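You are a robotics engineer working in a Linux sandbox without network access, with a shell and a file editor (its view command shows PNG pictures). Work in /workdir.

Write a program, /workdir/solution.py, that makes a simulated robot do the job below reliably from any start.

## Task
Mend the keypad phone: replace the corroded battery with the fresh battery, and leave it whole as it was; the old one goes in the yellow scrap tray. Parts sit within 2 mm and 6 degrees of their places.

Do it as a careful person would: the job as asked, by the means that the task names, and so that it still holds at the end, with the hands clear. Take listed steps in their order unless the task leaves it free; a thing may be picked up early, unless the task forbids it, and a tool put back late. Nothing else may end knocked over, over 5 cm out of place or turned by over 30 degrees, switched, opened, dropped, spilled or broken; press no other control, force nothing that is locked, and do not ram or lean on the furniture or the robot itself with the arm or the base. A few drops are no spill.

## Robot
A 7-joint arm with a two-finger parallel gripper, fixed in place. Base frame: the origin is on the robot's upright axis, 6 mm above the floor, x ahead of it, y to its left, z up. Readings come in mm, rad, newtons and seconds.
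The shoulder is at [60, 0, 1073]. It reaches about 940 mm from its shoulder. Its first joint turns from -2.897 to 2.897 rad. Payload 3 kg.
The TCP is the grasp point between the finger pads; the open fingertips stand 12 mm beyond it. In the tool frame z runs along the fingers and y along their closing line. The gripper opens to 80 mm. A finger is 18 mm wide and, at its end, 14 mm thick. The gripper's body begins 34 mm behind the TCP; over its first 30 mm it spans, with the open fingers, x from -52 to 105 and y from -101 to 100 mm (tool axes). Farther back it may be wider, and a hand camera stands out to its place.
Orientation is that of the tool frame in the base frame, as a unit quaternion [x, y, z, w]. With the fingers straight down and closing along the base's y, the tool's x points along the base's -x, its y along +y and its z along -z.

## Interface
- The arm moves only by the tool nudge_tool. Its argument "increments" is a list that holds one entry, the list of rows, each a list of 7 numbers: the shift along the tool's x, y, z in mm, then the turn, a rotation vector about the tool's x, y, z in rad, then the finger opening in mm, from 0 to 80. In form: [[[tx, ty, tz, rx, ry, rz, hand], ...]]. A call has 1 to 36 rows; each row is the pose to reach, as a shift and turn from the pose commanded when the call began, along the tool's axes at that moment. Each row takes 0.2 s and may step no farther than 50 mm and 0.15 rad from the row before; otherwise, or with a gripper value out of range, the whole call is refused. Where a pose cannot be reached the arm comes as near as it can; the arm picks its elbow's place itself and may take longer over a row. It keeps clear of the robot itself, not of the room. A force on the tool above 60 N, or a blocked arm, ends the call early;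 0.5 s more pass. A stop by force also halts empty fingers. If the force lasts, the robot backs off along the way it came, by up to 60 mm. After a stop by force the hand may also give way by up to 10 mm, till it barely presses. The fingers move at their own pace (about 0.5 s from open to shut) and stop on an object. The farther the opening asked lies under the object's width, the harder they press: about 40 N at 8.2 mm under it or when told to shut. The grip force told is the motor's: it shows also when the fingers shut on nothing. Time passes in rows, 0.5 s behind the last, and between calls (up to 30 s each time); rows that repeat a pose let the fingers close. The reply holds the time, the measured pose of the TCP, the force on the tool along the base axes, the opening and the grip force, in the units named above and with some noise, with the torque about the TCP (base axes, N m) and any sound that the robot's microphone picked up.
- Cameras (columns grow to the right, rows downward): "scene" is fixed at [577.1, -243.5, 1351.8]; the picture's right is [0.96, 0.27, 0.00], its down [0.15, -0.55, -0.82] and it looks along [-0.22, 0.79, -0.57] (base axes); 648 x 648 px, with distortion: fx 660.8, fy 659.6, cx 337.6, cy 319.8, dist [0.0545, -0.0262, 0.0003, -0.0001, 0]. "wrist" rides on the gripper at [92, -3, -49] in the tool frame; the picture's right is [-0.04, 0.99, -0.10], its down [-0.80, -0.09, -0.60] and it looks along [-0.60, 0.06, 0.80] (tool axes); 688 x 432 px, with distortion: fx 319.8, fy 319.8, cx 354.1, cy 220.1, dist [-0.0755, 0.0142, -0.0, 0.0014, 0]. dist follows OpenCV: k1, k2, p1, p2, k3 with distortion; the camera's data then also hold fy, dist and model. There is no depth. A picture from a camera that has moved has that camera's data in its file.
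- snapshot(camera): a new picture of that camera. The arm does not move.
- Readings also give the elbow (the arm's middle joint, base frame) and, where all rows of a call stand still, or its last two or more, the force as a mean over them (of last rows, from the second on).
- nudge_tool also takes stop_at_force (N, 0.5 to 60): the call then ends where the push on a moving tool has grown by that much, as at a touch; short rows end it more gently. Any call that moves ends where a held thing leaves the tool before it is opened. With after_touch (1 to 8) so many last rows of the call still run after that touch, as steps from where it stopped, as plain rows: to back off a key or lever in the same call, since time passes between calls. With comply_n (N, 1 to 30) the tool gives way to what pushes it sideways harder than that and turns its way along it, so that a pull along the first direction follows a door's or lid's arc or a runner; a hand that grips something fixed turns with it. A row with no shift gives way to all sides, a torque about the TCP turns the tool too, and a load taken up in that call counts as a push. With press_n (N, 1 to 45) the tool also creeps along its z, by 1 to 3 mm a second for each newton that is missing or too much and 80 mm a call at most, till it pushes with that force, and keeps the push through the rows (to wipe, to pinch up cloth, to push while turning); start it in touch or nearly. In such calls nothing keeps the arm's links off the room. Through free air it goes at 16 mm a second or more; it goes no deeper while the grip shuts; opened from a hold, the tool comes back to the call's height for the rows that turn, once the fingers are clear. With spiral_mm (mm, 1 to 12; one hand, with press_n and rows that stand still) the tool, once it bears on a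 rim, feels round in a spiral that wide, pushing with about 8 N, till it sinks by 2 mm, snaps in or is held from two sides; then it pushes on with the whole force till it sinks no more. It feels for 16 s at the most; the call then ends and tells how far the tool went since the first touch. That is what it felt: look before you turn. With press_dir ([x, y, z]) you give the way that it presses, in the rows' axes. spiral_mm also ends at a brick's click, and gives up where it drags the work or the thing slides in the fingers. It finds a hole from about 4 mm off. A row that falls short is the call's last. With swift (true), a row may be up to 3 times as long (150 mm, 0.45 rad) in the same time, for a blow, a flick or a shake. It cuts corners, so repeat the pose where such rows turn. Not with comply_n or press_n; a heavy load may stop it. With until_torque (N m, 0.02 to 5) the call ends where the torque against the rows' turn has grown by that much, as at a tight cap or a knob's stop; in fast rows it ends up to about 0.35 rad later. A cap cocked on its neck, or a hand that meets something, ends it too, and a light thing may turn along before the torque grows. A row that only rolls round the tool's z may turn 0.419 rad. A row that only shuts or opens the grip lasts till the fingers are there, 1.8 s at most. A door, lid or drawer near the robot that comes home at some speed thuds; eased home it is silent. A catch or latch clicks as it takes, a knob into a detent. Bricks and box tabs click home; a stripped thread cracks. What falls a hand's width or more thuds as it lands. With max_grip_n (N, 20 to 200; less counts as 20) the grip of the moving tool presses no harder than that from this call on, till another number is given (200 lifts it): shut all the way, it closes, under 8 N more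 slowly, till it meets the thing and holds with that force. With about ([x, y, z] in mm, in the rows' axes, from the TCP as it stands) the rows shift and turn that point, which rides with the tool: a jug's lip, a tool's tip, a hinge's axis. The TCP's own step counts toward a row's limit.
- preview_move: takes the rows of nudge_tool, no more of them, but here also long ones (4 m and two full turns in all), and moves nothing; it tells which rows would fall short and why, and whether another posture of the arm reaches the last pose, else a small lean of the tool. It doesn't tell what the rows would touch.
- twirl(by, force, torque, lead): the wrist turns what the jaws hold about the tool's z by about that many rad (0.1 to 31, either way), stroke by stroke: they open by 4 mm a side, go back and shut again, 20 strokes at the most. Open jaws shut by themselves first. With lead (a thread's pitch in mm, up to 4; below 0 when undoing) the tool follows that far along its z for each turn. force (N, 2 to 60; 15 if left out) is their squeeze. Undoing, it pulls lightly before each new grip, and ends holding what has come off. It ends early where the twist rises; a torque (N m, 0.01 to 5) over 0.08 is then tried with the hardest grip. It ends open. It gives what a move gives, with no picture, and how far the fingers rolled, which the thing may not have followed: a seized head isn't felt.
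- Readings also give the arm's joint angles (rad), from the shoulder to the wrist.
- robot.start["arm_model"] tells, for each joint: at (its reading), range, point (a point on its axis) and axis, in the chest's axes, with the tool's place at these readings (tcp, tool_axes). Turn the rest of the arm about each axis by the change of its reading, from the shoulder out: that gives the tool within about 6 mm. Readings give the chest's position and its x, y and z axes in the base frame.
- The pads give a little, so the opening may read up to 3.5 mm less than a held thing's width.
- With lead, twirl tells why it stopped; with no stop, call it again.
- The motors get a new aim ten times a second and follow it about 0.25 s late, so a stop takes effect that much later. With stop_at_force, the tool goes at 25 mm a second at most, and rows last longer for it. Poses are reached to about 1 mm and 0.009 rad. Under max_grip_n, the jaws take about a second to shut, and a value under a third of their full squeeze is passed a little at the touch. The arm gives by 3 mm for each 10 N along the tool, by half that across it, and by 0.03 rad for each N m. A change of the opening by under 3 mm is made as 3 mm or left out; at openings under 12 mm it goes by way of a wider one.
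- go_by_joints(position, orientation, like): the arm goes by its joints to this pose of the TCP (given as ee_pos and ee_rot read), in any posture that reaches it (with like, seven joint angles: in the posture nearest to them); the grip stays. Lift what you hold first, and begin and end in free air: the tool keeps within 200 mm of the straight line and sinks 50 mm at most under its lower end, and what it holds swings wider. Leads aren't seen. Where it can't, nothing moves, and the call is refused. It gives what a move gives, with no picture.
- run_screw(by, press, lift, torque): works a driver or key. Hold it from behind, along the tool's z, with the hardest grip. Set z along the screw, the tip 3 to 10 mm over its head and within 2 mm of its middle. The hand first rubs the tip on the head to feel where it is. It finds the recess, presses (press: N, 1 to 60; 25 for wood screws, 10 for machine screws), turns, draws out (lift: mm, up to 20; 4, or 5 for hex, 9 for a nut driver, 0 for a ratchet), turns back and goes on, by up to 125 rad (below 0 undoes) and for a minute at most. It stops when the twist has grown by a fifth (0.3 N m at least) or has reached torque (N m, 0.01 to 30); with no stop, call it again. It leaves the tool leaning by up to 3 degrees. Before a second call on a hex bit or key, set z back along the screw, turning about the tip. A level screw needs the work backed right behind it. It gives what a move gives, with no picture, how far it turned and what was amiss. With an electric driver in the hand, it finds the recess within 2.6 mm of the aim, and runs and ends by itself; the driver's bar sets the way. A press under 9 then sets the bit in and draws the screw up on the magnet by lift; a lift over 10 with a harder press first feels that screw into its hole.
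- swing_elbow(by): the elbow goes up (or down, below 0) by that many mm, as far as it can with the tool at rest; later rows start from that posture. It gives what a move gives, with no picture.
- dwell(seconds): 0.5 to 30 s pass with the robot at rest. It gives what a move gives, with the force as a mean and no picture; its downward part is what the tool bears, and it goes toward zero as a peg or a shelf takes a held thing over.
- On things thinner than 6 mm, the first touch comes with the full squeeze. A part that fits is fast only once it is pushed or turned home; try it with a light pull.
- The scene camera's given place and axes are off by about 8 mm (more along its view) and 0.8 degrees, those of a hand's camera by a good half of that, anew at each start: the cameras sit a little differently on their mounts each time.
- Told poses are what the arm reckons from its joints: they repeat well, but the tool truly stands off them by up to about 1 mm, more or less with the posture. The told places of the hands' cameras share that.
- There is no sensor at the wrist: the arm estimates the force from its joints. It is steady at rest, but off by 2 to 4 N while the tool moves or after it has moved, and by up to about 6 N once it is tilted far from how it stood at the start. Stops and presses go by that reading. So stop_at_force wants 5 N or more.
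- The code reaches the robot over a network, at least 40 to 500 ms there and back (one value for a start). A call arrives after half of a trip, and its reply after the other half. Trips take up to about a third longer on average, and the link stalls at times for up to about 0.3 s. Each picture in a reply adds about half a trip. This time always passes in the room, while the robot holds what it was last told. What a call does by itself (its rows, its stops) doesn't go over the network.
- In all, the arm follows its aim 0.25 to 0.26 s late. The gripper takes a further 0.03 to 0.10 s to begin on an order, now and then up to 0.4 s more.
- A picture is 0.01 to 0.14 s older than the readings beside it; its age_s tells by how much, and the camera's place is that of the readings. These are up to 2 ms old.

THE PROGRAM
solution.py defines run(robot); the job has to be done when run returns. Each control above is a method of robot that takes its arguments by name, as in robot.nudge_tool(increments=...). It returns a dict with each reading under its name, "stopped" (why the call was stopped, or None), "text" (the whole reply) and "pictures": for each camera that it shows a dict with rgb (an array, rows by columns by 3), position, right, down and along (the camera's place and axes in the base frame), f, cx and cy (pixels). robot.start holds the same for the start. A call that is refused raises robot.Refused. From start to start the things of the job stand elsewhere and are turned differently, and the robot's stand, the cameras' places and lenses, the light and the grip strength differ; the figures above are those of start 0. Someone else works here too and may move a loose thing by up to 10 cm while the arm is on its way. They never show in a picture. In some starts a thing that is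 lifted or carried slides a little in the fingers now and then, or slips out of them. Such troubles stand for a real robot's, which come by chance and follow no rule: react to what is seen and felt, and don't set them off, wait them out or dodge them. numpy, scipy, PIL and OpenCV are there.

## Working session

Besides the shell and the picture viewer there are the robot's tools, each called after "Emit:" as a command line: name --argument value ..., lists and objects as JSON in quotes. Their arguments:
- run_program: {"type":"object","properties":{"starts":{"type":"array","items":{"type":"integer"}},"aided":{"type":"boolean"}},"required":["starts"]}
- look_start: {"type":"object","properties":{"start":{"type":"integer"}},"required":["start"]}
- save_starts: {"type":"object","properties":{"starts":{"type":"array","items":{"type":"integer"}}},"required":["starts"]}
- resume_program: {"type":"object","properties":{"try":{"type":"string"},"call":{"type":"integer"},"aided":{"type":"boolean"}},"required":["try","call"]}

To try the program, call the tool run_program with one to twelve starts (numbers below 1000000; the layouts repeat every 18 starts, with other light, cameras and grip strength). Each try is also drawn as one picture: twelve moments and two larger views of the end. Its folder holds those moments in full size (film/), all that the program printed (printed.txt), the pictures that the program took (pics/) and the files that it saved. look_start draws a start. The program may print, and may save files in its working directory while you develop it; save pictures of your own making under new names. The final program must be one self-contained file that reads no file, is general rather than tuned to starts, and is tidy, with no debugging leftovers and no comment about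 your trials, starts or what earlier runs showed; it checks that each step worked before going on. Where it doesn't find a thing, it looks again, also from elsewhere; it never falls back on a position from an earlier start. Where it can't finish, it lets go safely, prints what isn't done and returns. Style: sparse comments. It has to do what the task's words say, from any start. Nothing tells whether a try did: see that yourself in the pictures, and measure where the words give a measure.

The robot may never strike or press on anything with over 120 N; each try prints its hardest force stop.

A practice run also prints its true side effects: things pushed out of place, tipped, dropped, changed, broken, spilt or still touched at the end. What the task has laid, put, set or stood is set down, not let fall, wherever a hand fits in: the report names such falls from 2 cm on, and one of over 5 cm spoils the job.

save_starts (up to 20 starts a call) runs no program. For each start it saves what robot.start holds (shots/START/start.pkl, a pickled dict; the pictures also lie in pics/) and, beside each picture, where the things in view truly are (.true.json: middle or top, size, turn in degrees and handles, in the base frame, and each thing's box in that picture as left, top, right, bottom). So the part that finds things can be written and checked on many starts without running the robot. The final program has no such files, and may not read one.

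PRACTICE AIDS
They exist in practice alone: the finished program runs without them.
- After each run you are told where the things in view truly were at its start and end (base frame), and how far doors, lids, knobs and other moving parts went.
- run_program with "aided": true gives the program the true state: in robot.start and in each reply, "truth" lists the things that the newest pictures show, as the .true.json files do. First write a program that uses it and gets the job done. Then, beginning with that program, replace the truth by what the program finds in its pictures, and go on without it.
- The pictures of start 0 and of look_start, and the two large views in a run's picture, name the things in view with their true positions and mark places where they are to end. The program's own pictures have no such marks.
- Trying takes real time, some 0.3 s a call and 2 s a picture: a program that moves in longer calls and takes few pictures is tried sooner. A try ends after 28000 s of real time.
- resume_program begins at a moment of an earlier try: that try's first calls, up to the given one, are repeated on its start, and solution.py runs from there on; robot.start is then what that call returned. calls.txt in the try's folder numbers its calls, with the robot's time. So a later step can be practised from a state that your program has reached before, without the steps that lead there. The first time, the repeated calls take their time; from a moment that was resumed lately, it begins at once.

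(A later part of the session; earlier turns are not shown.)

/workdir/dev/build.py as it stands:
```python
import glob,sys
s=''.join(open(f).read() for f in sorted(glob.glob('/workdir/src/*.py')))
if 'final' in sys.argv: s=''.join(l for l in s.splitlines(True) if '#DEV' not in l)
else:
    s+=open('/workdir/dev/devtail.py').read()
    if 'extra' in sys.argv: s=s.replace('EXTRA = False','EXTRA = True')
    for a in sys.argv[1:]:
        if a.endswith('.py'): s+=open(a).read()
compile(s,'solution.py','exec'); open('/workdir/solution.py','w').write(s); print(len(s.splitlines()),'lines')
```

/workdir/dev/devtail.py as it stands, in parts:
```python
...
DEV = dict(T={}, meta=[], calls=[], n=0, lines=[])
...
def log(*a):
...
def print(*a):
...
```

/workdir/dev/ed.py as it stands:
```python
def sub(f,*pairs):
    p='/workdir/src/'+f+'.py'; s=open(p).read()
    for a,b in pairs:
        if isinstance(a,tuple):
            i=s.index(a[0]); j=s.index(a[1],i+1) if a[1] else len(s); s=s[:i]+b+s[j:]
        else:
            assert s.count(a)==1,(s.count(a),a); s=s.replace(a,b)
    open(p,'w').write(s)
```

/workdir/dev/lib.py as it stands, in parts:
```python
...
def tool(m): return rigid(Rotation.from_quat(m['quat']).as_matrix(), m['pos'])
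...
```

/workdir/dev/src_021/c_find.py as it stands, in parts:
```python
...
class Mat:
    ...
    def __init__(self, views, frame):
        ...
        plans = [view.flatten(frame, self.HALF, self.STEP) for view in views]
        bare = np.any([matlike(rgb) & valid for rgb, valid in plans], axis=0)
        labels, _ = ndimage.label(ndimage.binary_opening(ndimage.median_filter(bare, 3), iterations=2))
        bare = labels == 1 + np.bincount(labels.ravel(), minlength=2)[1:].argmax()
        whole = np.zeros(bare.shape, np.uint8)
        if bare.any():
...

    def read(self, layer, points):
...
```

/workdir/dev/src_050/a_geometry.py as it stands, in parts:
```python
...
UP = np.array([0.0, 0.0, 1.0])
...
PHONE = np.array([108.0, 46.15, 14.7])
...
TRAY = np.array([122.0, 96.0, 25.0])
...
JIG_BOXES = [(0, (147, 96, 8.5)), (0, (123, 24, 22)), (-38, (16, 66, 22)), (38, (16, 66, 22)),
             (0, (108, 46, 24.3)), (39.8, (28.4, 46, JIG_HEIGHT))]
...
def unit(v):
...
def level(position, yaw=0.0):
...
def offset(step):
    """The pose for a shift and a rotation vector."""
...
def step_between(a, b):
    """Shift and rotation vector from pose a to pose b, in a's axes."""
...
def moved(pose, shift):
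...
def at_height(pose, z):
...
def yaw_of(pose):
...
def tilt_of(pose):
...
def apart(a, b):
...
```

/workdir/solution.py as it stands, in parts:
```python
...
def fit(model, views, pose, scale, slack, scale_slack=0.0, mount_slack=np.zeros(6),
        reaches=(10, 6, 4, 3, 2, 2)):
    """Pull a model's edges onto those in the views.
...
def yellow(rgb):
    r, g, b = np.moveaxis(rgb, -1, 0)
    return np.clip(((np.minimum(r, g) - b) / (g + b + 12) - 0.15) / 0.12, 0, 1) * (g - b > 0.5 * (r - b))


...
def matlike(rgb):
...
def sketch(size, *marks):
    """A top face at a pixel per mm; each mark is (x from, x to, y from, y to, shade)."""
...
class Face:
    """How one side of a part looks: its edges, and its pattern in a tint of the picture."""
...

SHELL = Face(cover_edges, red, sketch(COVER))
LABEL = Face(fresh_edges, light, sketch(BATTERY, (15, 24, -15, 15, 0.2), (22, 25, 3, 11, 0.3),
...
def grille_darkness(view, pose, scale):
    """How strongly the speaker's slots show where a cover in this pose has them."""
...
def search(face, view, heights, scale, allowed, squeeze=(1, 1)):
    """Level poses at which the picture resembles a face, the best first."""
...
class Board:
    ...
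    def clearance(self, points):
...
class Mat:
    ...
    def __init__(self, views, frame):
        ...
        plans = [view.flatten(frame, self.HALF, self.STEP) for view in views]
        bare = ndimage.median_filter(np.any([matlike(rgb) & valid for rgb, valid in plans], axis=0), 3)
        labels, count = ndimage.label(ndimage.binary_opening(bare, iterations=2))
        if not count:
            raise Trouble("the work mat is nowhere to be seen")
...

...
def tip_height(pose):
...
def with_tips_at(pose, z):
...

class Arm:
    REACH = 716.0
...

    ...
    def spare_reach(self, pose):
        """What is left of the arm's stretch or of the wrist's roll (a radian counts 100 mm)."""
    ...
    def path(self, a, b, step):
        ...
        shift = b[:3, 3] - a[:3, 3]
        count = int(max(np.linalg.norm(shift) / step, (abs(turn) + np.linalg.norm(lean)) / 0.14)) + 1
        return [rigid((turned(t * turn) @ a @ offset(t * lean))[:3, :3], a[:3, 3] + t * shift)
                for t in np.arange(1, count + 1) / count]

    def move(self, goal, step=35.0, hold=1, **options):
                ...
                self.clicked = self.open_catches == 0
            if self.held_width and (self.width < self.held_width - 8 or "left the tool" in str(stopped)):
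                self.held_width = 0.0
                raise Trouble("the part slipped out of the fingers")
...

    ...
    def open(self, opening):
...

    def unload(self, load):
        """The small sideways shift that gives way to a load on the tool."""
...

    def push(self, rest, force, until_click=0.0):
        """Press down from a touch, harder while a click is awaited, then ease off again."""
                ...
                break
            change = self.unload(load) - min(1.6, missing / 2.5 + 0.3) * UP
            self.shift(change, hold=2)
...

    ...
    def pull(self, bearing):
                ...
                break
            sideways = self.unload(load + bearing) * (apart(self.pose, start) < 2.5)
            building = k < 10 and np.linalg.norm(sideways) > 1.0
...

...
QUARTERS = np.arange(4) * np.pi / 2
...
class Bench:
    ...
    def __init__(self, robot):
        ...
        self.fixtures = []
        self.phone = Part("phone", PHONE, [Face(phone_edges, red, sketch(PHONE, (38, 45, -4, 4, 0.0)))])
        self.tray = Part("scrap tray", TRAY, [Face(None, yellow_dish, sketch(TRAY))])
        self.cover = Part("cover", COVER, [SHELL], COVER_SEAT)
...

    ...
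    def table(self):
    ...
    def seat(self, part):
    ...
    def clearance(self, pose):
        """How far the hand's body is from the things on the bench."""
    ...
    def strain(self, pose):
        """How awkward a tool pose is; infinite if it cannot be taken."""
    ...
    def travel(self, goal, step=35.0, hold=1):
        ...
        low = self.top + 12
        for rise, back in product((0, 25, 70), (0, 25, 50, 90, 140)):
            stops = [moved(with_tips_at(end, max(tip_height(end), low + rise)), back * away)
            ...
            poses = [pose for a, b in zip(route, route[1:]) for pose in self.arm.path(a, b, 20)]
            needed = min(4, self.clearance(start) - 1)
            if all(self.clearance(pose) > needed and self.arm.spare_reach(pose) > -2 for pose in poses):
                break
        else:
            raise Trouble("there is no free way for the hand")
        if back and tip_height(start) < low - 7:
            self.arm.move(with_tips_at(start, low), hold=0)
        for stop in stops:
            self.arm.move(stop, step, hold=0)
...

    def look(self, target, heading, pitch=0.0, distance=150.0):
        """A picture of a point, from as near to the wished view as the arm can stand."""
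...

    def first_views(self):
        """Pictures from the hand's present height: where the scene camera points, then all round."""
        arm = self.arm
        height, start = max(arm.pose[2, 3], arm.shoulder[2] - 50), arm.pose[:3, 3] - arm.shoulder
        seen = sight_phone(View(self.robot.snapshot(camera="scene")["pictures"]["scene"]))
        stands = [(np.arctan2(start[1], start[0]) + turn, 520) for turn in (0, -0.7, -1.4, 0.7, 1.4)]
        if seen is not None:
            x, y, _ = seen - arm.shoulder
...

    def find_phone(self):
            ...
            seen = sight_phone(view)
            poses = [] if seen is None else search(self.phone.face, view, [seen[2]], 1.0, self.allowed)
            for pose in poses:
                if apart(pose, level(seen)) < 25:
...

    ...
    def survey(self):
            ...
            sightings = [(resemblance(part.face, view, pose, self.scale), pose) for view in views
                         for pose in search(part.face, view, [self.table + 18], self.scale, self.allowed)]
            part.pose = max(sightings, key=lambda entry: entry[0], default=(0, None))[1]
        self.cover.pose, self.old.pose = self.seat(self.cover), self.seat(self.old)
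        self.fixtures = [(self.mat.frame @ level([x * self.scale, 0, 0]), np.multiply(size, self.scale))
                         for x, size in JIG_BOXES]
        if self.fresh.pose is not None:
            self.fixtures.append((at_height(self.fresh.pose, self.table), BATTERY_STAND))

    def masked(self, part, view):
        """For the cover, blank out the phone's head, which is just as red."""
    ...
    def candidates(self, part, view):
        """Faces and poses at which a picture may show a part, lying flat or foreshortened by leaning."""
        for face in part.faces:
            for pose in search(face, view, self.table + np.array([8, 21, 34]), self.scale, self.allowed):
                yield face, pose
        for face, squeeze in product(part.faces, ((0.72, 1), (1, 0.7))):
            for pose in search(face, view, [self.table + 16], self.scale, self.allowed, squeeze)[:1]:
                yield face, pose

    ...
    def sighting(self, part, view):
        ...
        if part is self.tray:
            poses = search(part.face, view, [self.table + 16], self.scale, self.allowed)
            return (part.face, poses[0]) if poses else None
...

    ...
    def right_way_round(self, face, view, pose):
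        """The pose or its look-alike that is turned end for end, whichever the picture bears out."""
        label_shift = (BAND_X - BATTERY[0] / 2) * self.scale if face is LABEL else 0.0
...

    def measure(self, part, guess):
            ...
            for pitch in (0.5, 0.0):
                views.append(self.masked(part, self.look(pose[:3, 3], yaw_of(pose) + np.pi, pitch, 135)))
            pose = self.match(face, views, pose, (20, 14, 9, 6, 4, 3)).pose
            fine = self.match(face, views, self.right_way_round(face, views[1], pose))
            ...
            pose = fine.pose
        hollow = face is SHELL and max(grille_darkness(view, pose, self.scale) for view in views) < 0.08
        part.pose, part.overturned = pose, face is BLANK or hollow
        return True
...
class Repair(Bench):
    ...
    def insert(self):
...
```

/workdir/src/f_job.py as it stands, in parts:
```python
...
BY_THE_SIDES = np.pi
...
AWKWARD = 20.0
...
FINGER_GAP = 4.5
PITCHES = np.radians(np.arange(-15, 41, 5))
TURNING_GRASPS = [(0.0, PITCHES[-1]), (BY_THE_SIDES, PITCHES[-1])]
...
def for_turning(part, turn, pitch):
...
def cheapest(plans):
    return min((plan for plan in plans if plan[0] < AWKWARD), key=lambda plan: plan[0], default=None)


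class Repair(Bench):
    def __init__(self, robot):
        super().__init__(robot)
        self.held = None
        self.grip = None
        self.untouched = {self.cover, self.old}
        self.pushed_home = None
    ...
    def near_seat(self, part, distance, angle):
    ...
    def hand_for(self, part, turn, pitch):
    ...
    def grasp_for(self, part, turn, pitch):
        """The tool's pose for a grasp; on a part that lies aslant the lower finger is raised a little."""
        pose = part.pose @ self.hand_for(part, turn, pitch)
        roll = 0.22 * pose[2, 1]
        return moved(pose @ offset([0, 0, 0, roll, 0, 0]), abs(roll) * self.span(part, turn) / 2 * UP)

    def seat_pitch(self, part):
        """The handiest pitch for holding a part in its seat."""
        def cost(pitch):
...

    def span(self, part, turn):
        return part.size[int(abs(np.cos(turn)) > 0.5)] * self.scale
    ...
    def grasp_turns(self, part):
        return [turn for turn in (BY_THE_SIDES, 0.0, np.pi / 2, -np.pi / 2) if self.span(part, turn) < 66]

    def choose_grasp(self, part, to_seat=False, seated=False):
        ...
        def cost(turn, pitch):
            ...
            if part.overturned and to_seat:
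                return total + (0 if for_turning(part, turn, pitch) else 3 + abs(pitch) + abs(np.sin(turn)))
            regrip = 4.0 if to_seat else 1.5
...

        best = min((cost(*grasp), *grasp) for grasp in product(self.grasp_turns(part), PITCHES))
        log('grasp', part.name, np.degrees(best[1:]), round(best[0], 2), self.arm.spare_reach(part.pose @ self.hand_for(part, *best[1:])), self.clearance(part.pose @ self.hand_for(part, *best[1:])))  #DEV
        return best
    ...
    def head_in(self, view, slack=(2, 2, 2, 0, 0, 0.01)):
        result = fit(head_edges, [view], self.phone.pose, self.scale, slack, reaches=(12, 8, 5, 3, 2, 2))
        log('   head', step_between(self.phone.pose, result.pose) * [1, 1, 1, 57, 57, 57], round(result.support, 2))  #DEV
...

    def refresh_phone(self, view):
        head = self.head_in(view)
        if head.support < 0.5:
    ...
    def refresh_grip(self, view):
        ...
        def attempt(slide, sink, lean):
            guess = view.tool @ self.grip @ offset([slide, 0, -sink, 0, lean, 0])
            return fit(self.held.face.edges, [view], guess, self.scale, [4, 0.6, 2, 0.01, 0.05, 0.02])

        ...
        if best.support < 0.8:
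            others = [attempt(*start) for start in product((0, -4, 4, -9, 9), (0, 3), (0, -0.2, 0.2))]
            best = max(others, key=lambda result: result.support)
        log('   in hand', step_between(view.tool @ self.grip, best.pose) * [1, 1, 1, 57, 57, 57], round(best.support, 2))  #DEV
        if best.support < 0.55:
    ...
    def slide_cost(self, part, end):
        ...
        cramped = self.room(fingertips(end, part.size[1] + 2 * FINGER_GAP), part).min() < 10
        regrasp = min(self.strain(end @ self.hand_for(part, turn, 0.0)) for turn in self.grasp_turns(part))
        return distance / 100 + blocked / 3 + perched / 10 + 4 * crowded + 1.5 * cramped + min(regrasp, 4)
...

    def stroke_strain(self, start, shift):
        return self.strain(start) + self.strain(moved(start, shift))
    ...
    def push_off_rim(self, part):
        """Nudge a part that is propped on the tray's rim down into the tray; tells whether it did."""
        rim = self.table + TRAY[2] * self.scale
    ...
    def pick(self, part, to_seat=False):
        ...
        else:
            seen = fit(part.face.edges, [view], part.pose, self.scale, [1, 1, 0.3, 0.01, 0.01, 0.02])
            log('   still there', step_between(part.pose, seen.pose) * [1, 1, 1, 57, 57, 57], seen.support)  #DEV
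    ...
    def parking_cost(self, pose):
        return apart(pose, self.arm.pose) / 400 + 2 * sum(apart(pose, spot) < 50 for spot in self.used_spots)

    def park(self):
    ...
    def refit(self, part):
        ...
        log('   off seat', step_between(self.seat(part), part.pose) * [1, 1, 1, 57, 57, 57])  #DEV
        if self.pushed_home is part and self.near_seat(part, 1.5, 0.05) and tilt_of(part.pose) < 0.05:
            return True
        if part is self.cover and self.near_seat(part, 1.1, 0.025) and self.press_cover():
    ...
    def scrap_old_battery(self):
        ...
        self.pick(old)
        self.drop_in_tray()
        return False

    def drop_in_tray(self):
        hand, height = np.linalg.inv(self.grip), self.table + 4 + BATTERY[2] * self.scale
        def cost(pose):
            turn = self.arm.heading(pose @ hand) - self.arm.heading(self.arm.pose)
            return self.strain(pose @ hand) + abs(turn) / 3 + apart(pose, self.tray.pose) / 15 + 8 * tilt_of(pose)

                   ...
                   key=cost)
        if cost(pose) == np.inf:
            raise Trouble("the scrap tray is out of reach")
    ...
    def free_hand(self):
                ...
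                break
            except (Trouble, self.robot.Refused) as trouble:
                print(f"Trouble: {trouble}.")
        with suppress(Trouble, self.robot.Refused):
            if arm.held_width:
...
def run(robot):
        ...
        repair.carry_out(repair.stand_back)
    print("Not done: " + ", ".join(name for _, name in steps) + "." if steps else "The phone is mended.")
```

```bash
cd /workdir/dev; python3 - <<'E'
from ed import sub
s=open('/workdir/src/a_geometry.py').read(); open('/workdir/src/a_geometry.py','w').write(s.rstrip('\n')+'\n')
sub('c_find',
('''    return np.clip(((np.minimum(r, g) - b) / (g + b + 12) - 0.15) / 0.12, 0, 1) * (g - b > 0.5 * (r - b))
''','''    strength = (np.minimum(r, g) - b) / (g + b + 12)
    return np.clip((strength - 0.15) / 0.12, 0, 1) * (g - b > 0.5 * (r - b))
'''),
('''        bare = ndimage.median_filter(np.any([matlike(rgb) & valid for rgb, valid in plans], axis=0), 3)
        labels, count = ndimage.label(ndimage.binary_opening(bare, iterations=2))
''','''        bare = np.any([matlike(rgb) & valid for rgb, valid in plans], axis=0)
        bare = ndimage.binary_opening(ndimage.median_filter(bare, 3), iterations=2)
        labels, count = ndimage.label(bare)
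'''))
sub('d_arm',
('''        count = int(max(np.linalg.norm(shift) / step, (abs(turn) + np.linalg.norm(lean)) / 0.14)) + 1
''','''        angle = abs(turn) + np.linalg.norm(lean)
        count = int(max(np.linalg.norm(shift) / step, angle / 0.14)) + 1
'''),
('''            if self.held_width and (self.width < self.held_width - 8 or "left the tool" in str(stopped)):
''','''            empty = self.width < self.held_width - 8 or "left the tool" in str(stopped)
            if self.held_width and empty:
'''),
(('    def unload(self, load):','    def push(self'),''),
('class Arm:','''def give_way(load):
    """The small sideways shift that eases a load on the tool."""
    sideways = load * [1, 1, 0]
    return unit(sideways) * np.clip((np.linalg.norm(sideways) - 1.0) / 4, 0, 1.5)


class Arm:'''),
('self.unload(load)','give_way(load)'),('self.unload(load + bearing)','give_way(load + bearing)'))
sub('c_find',
('SHELL = Face(','''BACK = Face(phone_edges, red, sketch(PHONE, (38, 45, -4, 4, 0.0)))
DISH = Face(None, yellow_dish, sketch(TRAY))
SHELL = Face('''))
sub('e_bench',
('[Face(phone_edges, red, sketch(PHONE, (38, 45, -4, 4, 0.0)))]','[BACK]'),
('[Face(None, yellow_dish, sketch(TRAY))]','[DISH]'),
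(('        for rise, back in product((0, 25, 70)','                break'),
'''        needed = min(4, self.clearance(start) - 1)
        for rise, back in product((0, 25, 70), (0, 25, 50, 90, 140)):
            stops = [moved(with_tips_at(end, max(tip_height(end), low + rise)), back * away)
                     for end in (start, goal) if back or rise or tip_height(end) < low - 7]
            route = [start, *stops, goal]
            if all(self.clearance(pose) > needed and self.arm.spare_reach(pose) > -2
                   for a, b in zip(route, route[1:]) for pose in self.arm.path(a, b, 20)):
'''),
('''    def first_views(self):
        """Pictures from the hand's present height: where the scene camera points, then all round."""
''','''    def seek(self, face, view, heights, squeeze=(1, 1)):
        """Search a picture for a face at these heights above the table."""
        return search(face, view, np.add(heights, self.table), self.scale, self.allowed, squeeze)

    def first_views(self):
        """Pictures from high up: first where the scene camera points, then all round."""
'''),
('''        stands = [(np.arctan2(start[1], start[0]) + turn, 520) for turn in (0, -0.7, -1.4, 0.7, 1.4)]
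''','''        facing = np.arctan2(start[1], start[0])
        stands = [(facing + turn, 520) for turn in (0, -0.7, -1.4, 0.7, 1.4)]
'''),
('''            poses = [] if seen is None else search(self.phone.face, view, [seen[2]], 1.0, self.allowed)
''','''            poses = [] if seen is None else search(BACK, view, [seen[2]], 1.0, self.allowed)
'''),
('search(part.face, view, [self.table + 18], self.scale, self.allowed)','self.seek(part.face, view, [18])'),
('''        self.fixtures = [(self.mat.frame @ level([x * self.scale, 0, 0]), np.multiply(size, self.scale))
                         for x, size in JIG_BOXES]
''','''        self.fixtures = [(self.mat.frame @ level([x * self.scale, 0, 0]),
                          np.multiply(size, self.scale)) for x, size in JIG_BOXES]
'''),
('may show a part, lying flat or foreshortened by leaning.','may show a part, lying flat or leaning.'),
('search(face, view, self.table + np.array([8, 21, 34]), self.scale, self.allowed)','self.seek(face, view, [8, 21, 34])'),
('search(face, view, [self.table + 16], self.scale, self.allowed, squeeze)','self.seek(face, view, [16], squeeze)'),
('search(part.face, view, [self.table + 16], self.scale, self.allowed)','self.seek(part.face, view, [16])'),
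('The pose or its look-alike that is turned end for end, whichever the picture bears out.','The pose or its twin turned end for end, whichever the picture bears out.'),
('''                views.append(self.masked(part, self.look(pose[:3, 3], yaw_of(pose) + np.pi, pitch, 135)))
''','''                view = self.look(pose[:3, 3], yaw_of(pose) + np.pi, pitch, 135)
                views.append(self.masked(part, view))
'''),
('''        hollow = face is SHELL and max(grille_darkness(view, pose, self.scale) for view in views) < 0.08
''','''        hollow = face is SHELL and all(grille_darkness(view, pose, self.scale) < 0.08
                                       for view in views)
'''))
sub('f_job',
('''    return min((plan for plan in plans if plan[0] < AWKWARD), key=lambda plan: plan[0], default=None)
''','''    workable = (plan for plan in plans if plan[0] < AWKWARD)
    return min(workable, key=lambda plan: plan[0], default=None)
'''),
("The tool's pose for a grasp; on a part that lies aslant the lower finger is raised a little.","The tool's pose for a grasp; on a slanting part the lower finger is raised a little."),
('''        return moved(pose @ offset([0, 0, 0, roll, 0, 0]), abs(roll) * self.span(part, turn) / 2 * UP)
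''','''        rise = abs(roll) * self.span(part, turn) / 2
        return moved(pose @ offset([0, 0, 0, roll, 0, 0]), rise * UP)
'''),
(('    def seat_pitch(self','    def span(self'),
'''    def seat_strain(self, part, turn, pitch):
        return self.strain(self.seat(part) @ self.hand_for(part, turn, pitch))

    def seat_pitch(self, part):
        """The handiest pitch for holding a part in its seat."""
        return min(PITCHES, key=lambda p: self.seat_strain(part, BY_THE_SIDES, p) + 1.25 * abs(p))

'''),
('''        return [turn for turn in (BY_THE_SIDES, 0.0, np.pi / 2, -np.pi / 2) if self.span(part, turn) < 66]
''','''        return [turn for turn in TURNS if self.span(part, turn) < 66]
'''),
('PITCHES = ','TURNS = (BY_THE_SIDES, 0.0, np.pi / 2, -np.pi / 2)\nPITCHES = '),
(('                return total + (0 if for_turning','\n        best = min((cost'),
'''                detour = 3 + abs(pitch) + abs(np.sin(turn))
                return total + (0 if for_turning(part, turn, pitch) else detour)
            onward = 4.0 if to_seat else 1.5
            if turn == BY_THE_SIDES:
                onward = min(onward, self.seat_strain(part, turn, pitch)) if to_seat else 0.0
            return total + 2.5 * abs(pitch) + onward
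'''),
(('        result = fit(head_edges','\n    def refresh_phone'),
'''        reaches = (12, 8, 5, 3, 2, 2)
        result = fit(head_edges, [view], self.phone.pose, self.scale, slack, reaches=reaches)  #DEV
        log('   head', step_between(self.phone.pose, result.pose) * [1, 1, 1, 57, 57, 57], round(result.support, 2))  #DEV
        return fit(head_edges, [view], self.phone.pose, self.scale, slack, reaches=reaches)
'''),
('[4, 0.6, 2, 0.01, 0.05, 0.02])','GRIP_SLACK)'),
('[1, 1, 0.3, 0.01, 0.01, 0.02])','REST_SLACK)'),
('TOP = ','GRIP_SLACK = np.array([4, 0.6, 2, 0.01, 0.05, 0.02])\nREST_SLACK = np.array([1, 1, 0.3, 0.01, 0.01, 0.02])\nTOP = '),
('''            others = [attempt(*start) for start in product((0, -4, 4, -9, 9), (0, 3), (0, -0.2, 0.2))]
            best = max(others, key=lambda result: result.support)
''','''            slips = product((0, -4, 4, -9, 9), (0, 3), (0, -0.2, 0.2))
            best = max((attempt(*slip) for slip in slips), key=lambda result: result.support)
'''),
(('        regrasp = min(self.strain(end','    def stroke_strain'),
'''        grasps = [end @ self.hand_for(part, turn, 0.0) for turn in self.grasp_turns(part)]
        regrasp = min(4, *map(self.strain, grasps))
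        return distance / 100 + blocked / 3 + perched / 10 + 4 * crowded + 1.5 * cramped + regrasp

    def futility(self, part, side):
        """The added cost for each slide that has left the part where it is."""
        sides = [tried for pose, tried in self.slides if apart(pose, part.pose) < 3]
        return 6 * len(sides) + 3 * sides.count(side)

'''),
("Nudge a part that is propped on the tray's rim down into the tray; tells whether it did.","Nudge a part propped on the tray's rim down into the tray; tells whether it did."),
('''        return apart(pose, self.arm.pose) / 400 + 2 * sum(apart(pose, spot) < 50 for spot in self.used_spots)
''','''        uses = sum(apart(pose, spot) < 50 for spot in self.used_spots)
        return apart(pose, self.arm.pose) / 400 + 2 * uses
'''),
('''        if self.pushed_home is part and self.near_seat(part, 1.5, 0.05) and tilt_of(part.pose) < 0.05:
''','''        in_place = self.near_seat(part, 1.5, 0.05) and tilt_of(part.pose) < 0.05
        if in_place and self.pushed_home is part:
'''),
(('            return self.strain(pose @ hand) + abs(turn) / 3','        if cost(pose) == np.inf'),
'''            askew = apart(pose, self.tray.pose) / 15 + 8 * tilt_of(pose)
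            return self.strain(pose @ hand) + abs(turn) / 3 + askew

        def place(x, turn, lean):
            pose = self.tray.pose @ level([x, 0, 0], turn) @ offset([0, 0, 0, 0, lean, 0])
            return at_height(pose, height + 25 * abs(lean))

        options = product((0, -15, 15), np.arange(12) * np.pi / 6, (0, -0.3, 0.3))
        pose = min((place(*option) for option in options), key=cost)
'''),
('self.drop_in_tray()','self.lay_in_tray()'),('def drop_in_tray','def lay_in_tray'),
('''    print("Not done: " + ", ".join(name for _, name in steps) + "." if steps else "The phone is mended.")
''','''    undone = ", ".join(name for _, name in steps)
    print(f"Not done: {undone}." if undone else "The phone is mended.")
'''),
('''        self.held = None
        self.grip = None
''','''        self.faults = (Trouble, robot.Refused, np.linalg.LinAlgError, cv2.error)
        self.held = None
        self.grip = None
'''),
('with suppress(Trouble, self.robot.Refused):','with suppress(*self.faults):'),
)
p='/workdir/src/f_job.py'; s=open(p).read().replace('except (Trouble, self.robot.Refused) as','except self.faults as'); open(p,'w').write(s)
E
python3 build.py final; cd ..; awk 'length>100{print FNR": "length": "$0}' solution.py; sed -n '/the repair$/,/^class Repair/p' solution.py; sed -n '/def choose_grasp/,/def refresh_grip/p' solution.py;  sed -n '/def travel/,/def look/p' solution.py
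```

```text
1640 lines
# ---------------------------------------------------------------- the repair

BY_THE_SIDES = np.pi
PROUD = 1.1
SHALLOW = 1.7
AWKWARD = 20.0
FINGER_ROOM = 20.0
FINGER_GAP = 4.5
TURNS = (BY_THE_SIDES, 0.0, np.pi / 2, -np.pi / 2)
PITCHES = np.radians(np.arange(-15, 41, 5))
TURNING_GRASPS = [(0.0, PITCHES[-1]), (BY_THE_SIDES, PITCHES[-1])]
GRIP_SLACK = np.array([4, 0.6, 2, 0.01, 0.05, 0.02])
REST_SLACK = np.array([1, 1, 0.3, 0.01, 0.01, 0.02])
TOP = "top"
SLIDE_LENGTHS = range(25, 140, 15)
SLIDING_HANDS = list(product(QUARTERS, (0, 0.25, 0.5)))
BEARINGS = [(0, 0), (-15, 0), (0, 24), (-15, 0), (0, 30), (21, 0)]
MAT_SPOTS = list(product(range(-240, 241, 12), range(-180, 181, 12)))


def for_turning(part, turn, pitch):
    return part.overturned and (turn, pitch) in TURNING_GRASPS


def cheapest(plans):
    workable = (plan for plan in plans if plan[0] < AWKWARD)
    return min(workable, key=lambda plan: plan[0], default=None)


class Repair(Bench):
    def choose_grasp(self, part, to_seat=False, seated=False):
        """The cost, turn and pitch of the handiest grasp."""
        def cost(turn, pitch):
            grasp = self.grasp_for(part, turn, pitch)
            tips = fingertips(grasp, self.span(part, turn) + 2 * FINGER_GAP)
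            short = (self.ground(tips, part) - tips[:, 2]).max()
            total = self.strain(grasp) + 3 * self.failed_turns.count(turn)
            total += AWKWARD * (short > SHALLOW and not seated)
            if part.overturned and to_seat:
                detour = 3 + abs(pitch) + abs(np.sin(turn))
                return total + (0 if for_turning(part, turn, pitch) else detour)
            onward = 4.0 if to_seat else 1.5
            if turn == BY_THE_SIDES:
                onward = min(onward, self.seat_strain(part, turn, pitch)) if to_seat else 0.0
            return total + 2.5 * abs(pitch) + onward

        best = min((cost(*grasp), *grasp) for grasp in product(self.grasp_turns(part), PITCHES))
        return best

    def above(self, pose, lift=8.0):
        return with_tips_at(pose, max(self.top + 8, tip_height(pose) + lift))

    def head_in(self, view, slack=(2, 2, 2, 0, 0, 0.01)):
        reaches = (12, 8, 5, 3, 2, 2)
        return fit(head_edges, [view], self.phone.pose, self.scale, slack, reaches=reaches)

    def refresh_phone(self, view):
        head = self.head_in(view)
        if head.support < 0.5:
            raise Trouble("the phone is not in its place")
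        self.phone.pose = head.pose

    def refresh_grip(self, view):
    def travel(self, goal, step=35.0, hold=1):
        """Go to a pose, by a detour upward and away from the leaflet where that is needed."""
        start = self.arm.pose
        away = unit(self.board.pose[:3, 2] * [1, 1, 0]) if self.board else -flat(self.outward)
        low = self.top + 12
        needed = min(4, self.clearance(start) - 1)
        for rise, back in product((0, 25, 70), (0, 25, 50, 90, 140)):
            stops = [moved(with_tips_at(end, max(tip_height(end), low + rise)), back * away)
                     for end in (start, goal) if back or rise or tip_height(end) < low - 7]
            route = [start, *stops, goal]
            if all(self.clearance(pose) > needed and self.arm.spare_reach(pose) > -2
                   for a, b in zip(route, route[1:]) for pose in self.arm.path(a, b, 20)):
                break
        else:
            raise Trouble("there is no free way for the hand")
        if back and tip_height(start) < low - 7:
            self.arm.move(with_tips_at(start, low), hold=0)
        for stop in stops:
            self.arm.move(stop, step, hold=0)
        for _ in range(3):
            self.arm.move(goal, step, hold)
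            if np.linalg.norm(step_between(self.arm.pose, goal) * [1, 1, 1, 100, 100, 100]) < 6:
                return
        raise Trouble("the hand did not get where it was sent")

    def look(self, target, heading, pitch=0.0, distance=150.0):
```

```bash
cd /workdir/dev; python3 - <<'E'
from ed import sub
sub('f_job',
('''PITCHES))
        log('grasp',''','''PITCHES))  #DEV
        log('grasp','''),
('''        return best

    def above''','''        return min((cost(*grasp), *grasp) for grasp in product(self.grasp_turns(part), PITCHES))

    def above'''),
(('BY_THE_SIDES = ','\n\ndef for_turning'),
'''PROUD = 1.1  # a battery that stops this far above its seat is not home
SHALLOW = 1.7  # fingers that stop this far above a grasp get no hold
AWKWARD = 20.0  # the cost from which a plan is not worth trying
FINGER_ROOM = 20.0
FINGER_GAP = 4.5
GRIP_SLACK = np.array([4, 0.6, 2, 0.01, 0.05, 0.02])
REST_SLACK = np.array([1, 1, 0.3, 0.01, 0.01, 0.02])

BY_THE_SIDES = np.pi
TURNS = (BY_THE_SIDES, 0.0, np.pi / 2, -np.pi / 2)
PITCHES = np.radians(np.arange(-15, 41, 5))
TURNING_GRASPS = [(0.0, PITCHES[-1]), (BY_THE_SIDES, PITCHES[-1])]
TOP = "top"
SLIDE_LENGTHS = range(25, 140, 15)
SLIDING_HANDS = list(product(QUARTERS, (0, 0.25, 0.5)))
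MAT_SPOTS = list(product(range(-240, 241, 12), range(-180, 181, 12)))

# Forces along and across the phone that jam it in its jig while a part is pulled off.
BEARINGS = [(0, 0), (-15, 0), (0, 24), (-15, 0), (0, 30), (21, 0)]
'''))
E
python3 build.py final; python3 -c "
import sys; sys.path.insert(0,'/workdir'); import solution; print('ok')"; rm -rf /workdir/__pycache__; md5sum /workdir/solution.py
```

```text
1642 lines
ok
2c554b987c88705a74654b2005f5eafc  /workdir/solution.py
```

Emit:
run_program --starts '[78,79,80,81,82,83,84,85,86,87,88,89]'

```text
start 78: the program ran to its end; ended at 311 s after 192 calls; force stops 0; side effects: none; picture: runs/054_start78/film.png
truly, at the start (base frame, mm): fresh battery middle [38.0, 675.0, 750.0], turned -24.0 degrees; red keypad phone middle [276.0, 645.0, 757.0], turned -42.0 degrees; battery cover middle [265.0, 654.0, 761.0], turned -42.0 degrees; scrap top [421.0, 485.0, 737.0], turned -54.0 degrees; yellow scrap tray middle [421.0, 485.0, 746.0], turned -54.0 degrees; eye cup middle [503.0, 249.0, 742.0], turned -64.0 degrees; battery rest middle [39.0, 680.0, 740.0], turned -40.0 degrees
truly, at the end (base frame, mm): red keypad phone middle [276.0, 645.0, 757.0], turned -42.0 degrees; battery cover middle [265.0, 654.0, 761.0], turned -42.0 degrees; corroded battery middle [420.0, 486.0, 740.0], turned -50.0 degrees; scrap top [421.0, 485.0, 737.0], turned -54.0 degrees; yellow scrap tray middle [421.0, 485.0, 746.0], turned -54.0 degrees; battery rest middle [39.0, 680.0, 740.0], turned -40.0 degrees; leaflet middle [517.0, 840.0, 866.0], turned -37.0 degrees
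The phone is mended.

start 79: the program ran to its end; ended at 249 s after 189 calls; force stops 0; side effects: none; picture: runs/054_start79/film.png
truly, at the start (base frame, mm): fresh battery middle [600.0, 395.0, 763.0], turned 115.0 degrees; red keypad phone middle [470.0, 558.0, 772.0], turned -51.0 degrees; battery cover middle [461.0, 570.0, 776.0], turned -51.0 degrees; scrap top [306.0, 671.0, 750.0], turned 131.0 degrees; yellow scrap tray middle [306.0, 671.0, 759.0], turned 131.0 degrees
truly, at the end (base frame, mm): red keypad phone middle [470.0, 558.0, 772.0], turned -51.0 degrees; battery cover middle [461.0, 570.0, 776.0], turned -51.0 degrees; corroded battery middle [305.0, 672.0, 753.0], turned -50.0 degrees; scrap top [306.0, 671.0, 750.0], turned 131.0 degrees; yellow scrap tray middle [306.0, 671.0, 759.0], turned 131.0 degrees; battery rest middle [602.0, 391.0, 753.0], turned 110.0 degrees; leaflet middle [721.0, 621.0, 879.0], turned -52.0 degrees
The phone is mended.

start 80: the program ran to its end; ended at 309 s after 242 calls; force stops 0; side effects: none; picture: runs/054_start80/film.png
truly, at the start (base frame, mm): fresh battery middle [454.0, 589.0, 761.0], turned 145.0 degrees; red keypad phone middle [285.0, 712.0, 768.0], turned -38.0 degrees; battery cover middle [274.0, 721.0, 771.0], turned -38.0 degrees; scrap top [96.0, 742.0, 748.0], turned -14.0 degrees; eye cup middle [506.0, 363.0, 753.0], turned -74.0 degrees; stop collar middle [669.0, 242.0, 751.0], turned -45.0 degrees; eye cup middle [673.0, 334.0, 753.0], turned 5.0 degrees; battery rest middle [455.0, 584.0, 751.0], turned -50.0 degrees
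truly, at the end (base frame, mm): red keypad phone middle [285.0, 712.0, 768.0], turned -38.0 degrees; battery cover middle [274.0, 721.0, 771.0], turned -38.0 degrees; corroded battery middle [93.0, 743.0, 750.0], turned -40.0 degrees; scrap top [96.0, 742.0, 748.0], turned -14.0 degrees; yellow scrap tray middle [96.0, 742.0, 757.0], turned -14.0 degrees; battery rest middle [455.0, 584.0, 751.0], turned -50.0 degrees; leaflet middle [462.0, 865.0, 876.0], turned -49.0 degrees; eye cup middle [506.0, 363.0, 753.0], turned -74.0 degrees
The phone is mended.

start 81: the program ran to its end; ended at 315 s after 212 calls; force stops 0; side effects: none; picture: runs/054_start81/film.png
truly, at the start (base frame, mm): fresh battery middle [41.0, 552.0, 754.0], turned 107.0 degrees; red keypad phone middle [270.0, 558.0, 762.0], turned -40.0 degrees; battery cover middle [259.0, 567.0, 765.0], turned -40.0 degrees; scrap top [433.0, 403.0, 741.0], turned -44.0 degrees; battery rest middle [39.0, 557.0, 744.0], turned -58.0 degrees; leaflet middle [394.0, 668.0, 870.0], turned -42.0 degrees
truly, at the end (base frame, mm): red keypad phone middle [270.0, 558.0, 762.0], turned -40.0 degrees; battery cover middle [259.0, 567.0, 765.0], turned -40.0 degrees; corroded battery middle [430.0, 403.0, 744.0], turned -100.0 degrees; scrap top [433.0, 403.0, 741.0], turned -44.0 degrees; leaflet middle [394.0, 668.0, 870.0], turned -42.0 degrees; yellow scrap tray middle [433.0, 403.0, 750.0], turned -44.0 degrees; battery rest middle [39.0, 557.0, 744.0], turned -58.0 degrees; eye cup middle [481.0, 236.0, 745.0], turned -29.0 degrees
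Trouble: the cover has moved.
Trouble: the cover lay awkwardly and had to be slid aside.
The phone is mended.

start 82: the program ran to its end; ended at 249 s after 180 calls; force stops 0; side effects: none; picture: runs/054_start82/film.png
truly, at the start (base frame, mm): fresh battery middle [265.0, 664.0, 751.0], turned 86.0 degrees; red keypad phone middle [348.0, 532.0, 758.0], turned -46.0 degrees; battery cover middle [338.0, 543.0, 761.0], turned -46.0 degrees; scrap top [468.0, 373.0, 737.0], turned -27.0 degrees; eye cup middle [503.0, 153.0, 742.0], turned -101.0 degrees; eye cup middle [630.0, 127.0, 742.0], turned -77.0 degrees; yellow scrap tray middle [468.0, 373.0, 746.0], turned -27.0 degrees; optical head middle [704.0, 221.0, 807.0], turned -22.0 degrees; stop collar middle [670.0, 7.0, 741.0], turned -55.0 degrees
truly, at the end (base frame, mm): red keypad phone middle [348.0, 532.0, 758.0], turned -46.0 degrees; battery cover middle [338.0, 543.0, 761.0], turned -46.0 degrees; corroded battery middle [468.0, 374.0, 740.0], turned -60.0 degrees; scrap top [468.0, 373.0, 737.0], turned -27.0 degrees; leaflet middle [481.0, 683.0, 866.0], turned -42.0 degrees; battery rest middle [262.0, 660.0, 741.0], turned -66.0 degrees; yellow scrap tray middle [468.0, 373.0, 746.0], turned -27.0 degrees
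The phone is mended.

start 83: the program ran to its end; ended at 267 s after 188 calls; force stops 0; side effects: none; picture: runs/054_start83/film.png
truly, at the start (base frame, mm): fresh battery middle [5.0, 716.0, 756.0], turned 168.0 degrees; red keypad phone middle [230.0, 684.0, 763.0], turned -39.0 degrees; battery cover middle [218.0, 694.0, 766.0], turned -39.0 degrees; scrap top [358.0, 568.0, 741.0], turned -30.0 degrees; battery rest middle [9.0, 715.0, 745.0], turned -17.0 degrees; yellow scrap tray middle [358.0, 568.0, 749.0], turned -30.0 degrees
truly, at the end (base frame, mm): red keypad phone middle [230.0, 684.0, 763.0], turned -39.0 degrees; battery cover middle [218.0, 694.0, 766.0], turned -39.0 degrees; corroded battery middle [357.0, 570.0, 744.0], turned -30.0 degrees; scrap top [358.0, 568.0, 741.0], turned -30.0 degrees; battery rest middle [9.0, 715.0, 745.0], turned -17.0 degrees; yellow scrap tray middle [358.0, 568.0, 749.0], turned -30.0 degrees; leaflet middle [423.0, 830.0, 869.0], turned -34.0 degrees
The phone is mended.

start 84: the program ran to its end; ended at 253 s after 187 calls; force stops 0; side effects: none; picture: runs/054_start84/film.png
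truly, at the start (base frame, mm): fresh battery middle [533.0, 409.0, 757.0], turned 120.0 degrees; red keypad phone middle [410.0, 541.0, 763.0], turned -46.0 degrees; battery cover middle [401.0, 551.0, 767.0], turned -46.0 degrees; scrap top [238.0, 647.0, 744.0], turned -47.0 degrees; yellow scrap tray middle [238.0, 647.0, 752.0], turned -47.0 degrees; address label middle [-63.0, 925.0, 815.0], turned -46.0 degrees
truly, at the end (base frame, mm): red keypad phone middle [410.0, 541.0, 763.0], turned -46.0 degrees; battery cover middle [401.0, 551.0, 767.0], turned -46.0 degrees; corroded battery middle [238.0, 648.0, 746.0], turned -50.0 degrees; scrap top [238.0, 647.0, 744.0], turned -47.0 degrees; leaflet middle [620.0, 598.0, 873.0], turned -53.0 degrees; battery rest middle [531.0, 412.0, 747.0], turned -43.0 degrees; yellow scrap tray middle [238.0, 647.0, 752.0], turned -47.0 degrees
The phone is mended.

start 85: the program ran to its end; ended at 317 s after 215 calls; force stops 0; side effects: none; picture: runs/054_start85/film.png
truly, at the start (base frame, mm): fresh battery middle [192.0, 612.0, 758.0], turned 136.0 degrees; red keypad phone middle [380.0, 616.0, 765.0], turned -44.0 degrees; battery cover middle [370.0, 626.0, 769.0], turned -44.0 degrees; scrap top [513.0, 451.0, 744.0], turned -39.0 degrees; battery rest middle [188.0, 610.0, 748.0], turned -34.0 degrees; yellow scrap tray middle [513.0, 451.0, 753.0], turned -39.0 degrees
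truly, at the end (base frame, mm): red keypad phone middle [380.0, 616.0, 765.0], turned -44.0 degrees; battery cover middle [370.0, 626.0, 769.0], turned -44.0 degrees; corroded battery middle [511.0, 452.0, 747.0], turned -40.0 degrees; scrap top [513.0, 451.0, 744.0], turned -39.0 degrees; battery rest middle [188.0, 610.0, 748.0], turned -34.0 degrees; yellow scrap tray middle [513.0, 451.0, 753.0], turned -39.0 degrees; leaflet middle [642.0, 789.0, 873.0], turned -38.0 degrees
Trouble: the part slipped out of the fingers.
The phone is mended.

start 86: the program ran to its end; ended at 289 s after 191 calls; force stops 0; side effects: none; picture: runs/054_start86/film.png
truly, at the start (base frame, mm): fresh battery middle [296.0, 745.0, 765.0], turned -73.0 degrees; red keypad phone middle [418.0, 579.0, 774.0], turned -52.0 degrees; battery cover middle [409.0, 591.0, 777.0], turned -52.0 degrees; scrap top [525.0, 422.0, 752.0], turned -65.0 degrees; eye cup middle [596.0, 220.0, 758.0], turned -78.0 degrees; yellow scrap tray middle [525.0, 422.0, 761.0], turned -65.0 degrees; eye cup middle [695.0, 127.0, 758.0], turned -107.0 degrees; optical head middle [762.0, 226.0, 824.0], turned -76.0 degrees
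truly, at the end (base frame, mm): red keypad phone middle [418.0, 579.0, 774.0], turned -52.0 degrees; battery cover middle [409.0, 591.0, 777.0], turned -51.0 degrees; corroded battery middle [525.0, 424.0, 755.0], turned -40.0 degrees; scrap top [525.0, 422.0, 752.0], turned -65.0 degrees; yellow scrap tray middle [525.0, 422.0, 761.0], turned -65.0 degrees; leaflet middle [625.0, 665.0, 881.0], turned -51.0 degrees; battery rest middle [298.0, 741.0, 756.0], turned -73.0 degrees; eye cup middle [596.0, 220.0, 758.0], turned -78.0 degrees
The phone is mended.

start 87: the program ran to its end; ended at 310 s after 200 calls; force stops 0; side effects: none; picture: runs/054_start87/film.png
truly, at the start (base frame, mm): fresh battery middle [259.0, 680.0, 757.0], turned 152.0 degrees; red keypad phone middle [406.0, 608.0, 765.0], turned -48.0 degrees; battery cover middle [396.0, 619.0, 768.0], turned -48.0 degrees; scrap top [533.0, 435.0, 744.0], turned -31.0 degrees; eye cup middle [594.0, 180.0, 749.0], turned -12.0 degrees; eye cup middle [622.0, 105.0, 749.0], turned -44.0 degrees; yellow scrap tray middle [533.0, 435.0, 752.0], turned -31.0 degrees; optical head middle [741.0, 268.0, 810.0], turned -50.0 degrees
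truly, at the end (base frame, mm): red keypad phone middle [406.0, 608.0, 765.0], turned -48.0 degrees; battery cover middle [396.0, 619.0, 768.0], turned -49.0 degrees; corroded battery middle [532.0, 437.0, 746.0], turned -60.0 degrees; scrap top [533.0, 435.0, 744.0], turned -31.0 degrees; battery rest middle [260.0, 682.0, 747.0], turned -55.0 degrees; yellow scrap tray middle [533.0, 435.0, 752.0], turned -31.0 degrees; leaflet middle [533.0, 806.0, 873.0], turned -30.0 degrees
The phone is mended.

start 88: the program ran to its end; ended at 301 s after 218 calls; force stops 0; side effects: none; picture: runs/054_start88/film.png
truly, at the start (base frame, mm): fresh battery middle [144.0, 732.0, 763.0], turned 148.0 degrees; red keypad phone middle [291.0, 761.0, 769.0], turned -41.0 degrees; battery cover middle [280.0, 770.0, 773.0], turned -41.0 degrees; scrap top [432.0, 633.0, 749.0], turned -36.0 degrees; yellow scrap tray middle [432.0, 633.0, 757.0], turned -36.0 degrees; eye cup middle [525.0, 362.0, 753.0], turned -38.0 degrees; eye cup middle [593.0, 332.0, 753.0], turned -71.0 degrees; optical head middle [667.0, 494.0, 820.0], turned -61.0 degrees
truly, at the end (base frame, mm): red keypad phone middle [291.0, 761.0, 769.0], turned -41.0 degrees; battery cover middle [280.0, 770.0, 773.0], turned -41.0 degrees; corroded battery middle [429.0, 633.0, 751.0], turned -39.0 degrees; scrap top [432.0, 633.0, 749.0], turned -36.0 degrees; battery rest middle [144.0, 728.0, 752.0], turned -47.0 degrees; yellow scrap tray middle [432.0, 633.0, 757.0], turned -36.0 degrees; leaflet middle [417.0, 988.0, 877.0], turned -52.0 degrees
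The phone is mended.

start 89: the program ran to its end; ended at 317 s after 216 calls; force stops 0; side effects: none; picture: runs/054_start89/film.png
truly, at the start (base frame, mm): fresh battery middle [254.0, 745.0, 757.0], turned 133.0 degrees; red keypad phone middle [381.0, 610.0, 763.0], turned -40.0 degrees; battery cover middle [370.0, 619.0, 766.0], turned -40.0 degrees; scrap top [504.0, 475.0, 743.0], turned -45.0 degrees
truly, at the end (base frame, mm): red keypad phone middle [381.0, 610.0, 763.0], turned -40.0 degrees; battery cover middle [370.0, 619.0, 766.0], turned -40.0 degrees; corroded battery middle [500.0, 478.0, 746.0], turned -40.0 degrees; scrap top [504.0, 475.0, 743.0], turned -45.0 degrees; yellow scrap tray middle [504.0, 475.0, 752.0], turned -45.0 degrees; battery rest middle [250.0, 746.0, 747.0], turned -53.0 degrees; leaflet middle [566.0, 745.0, 872.0], turned -25.0 degrees; eye cup middle [590.0, 239.0, 748.0], turned 17.0 degrees
The phone is mended.
```

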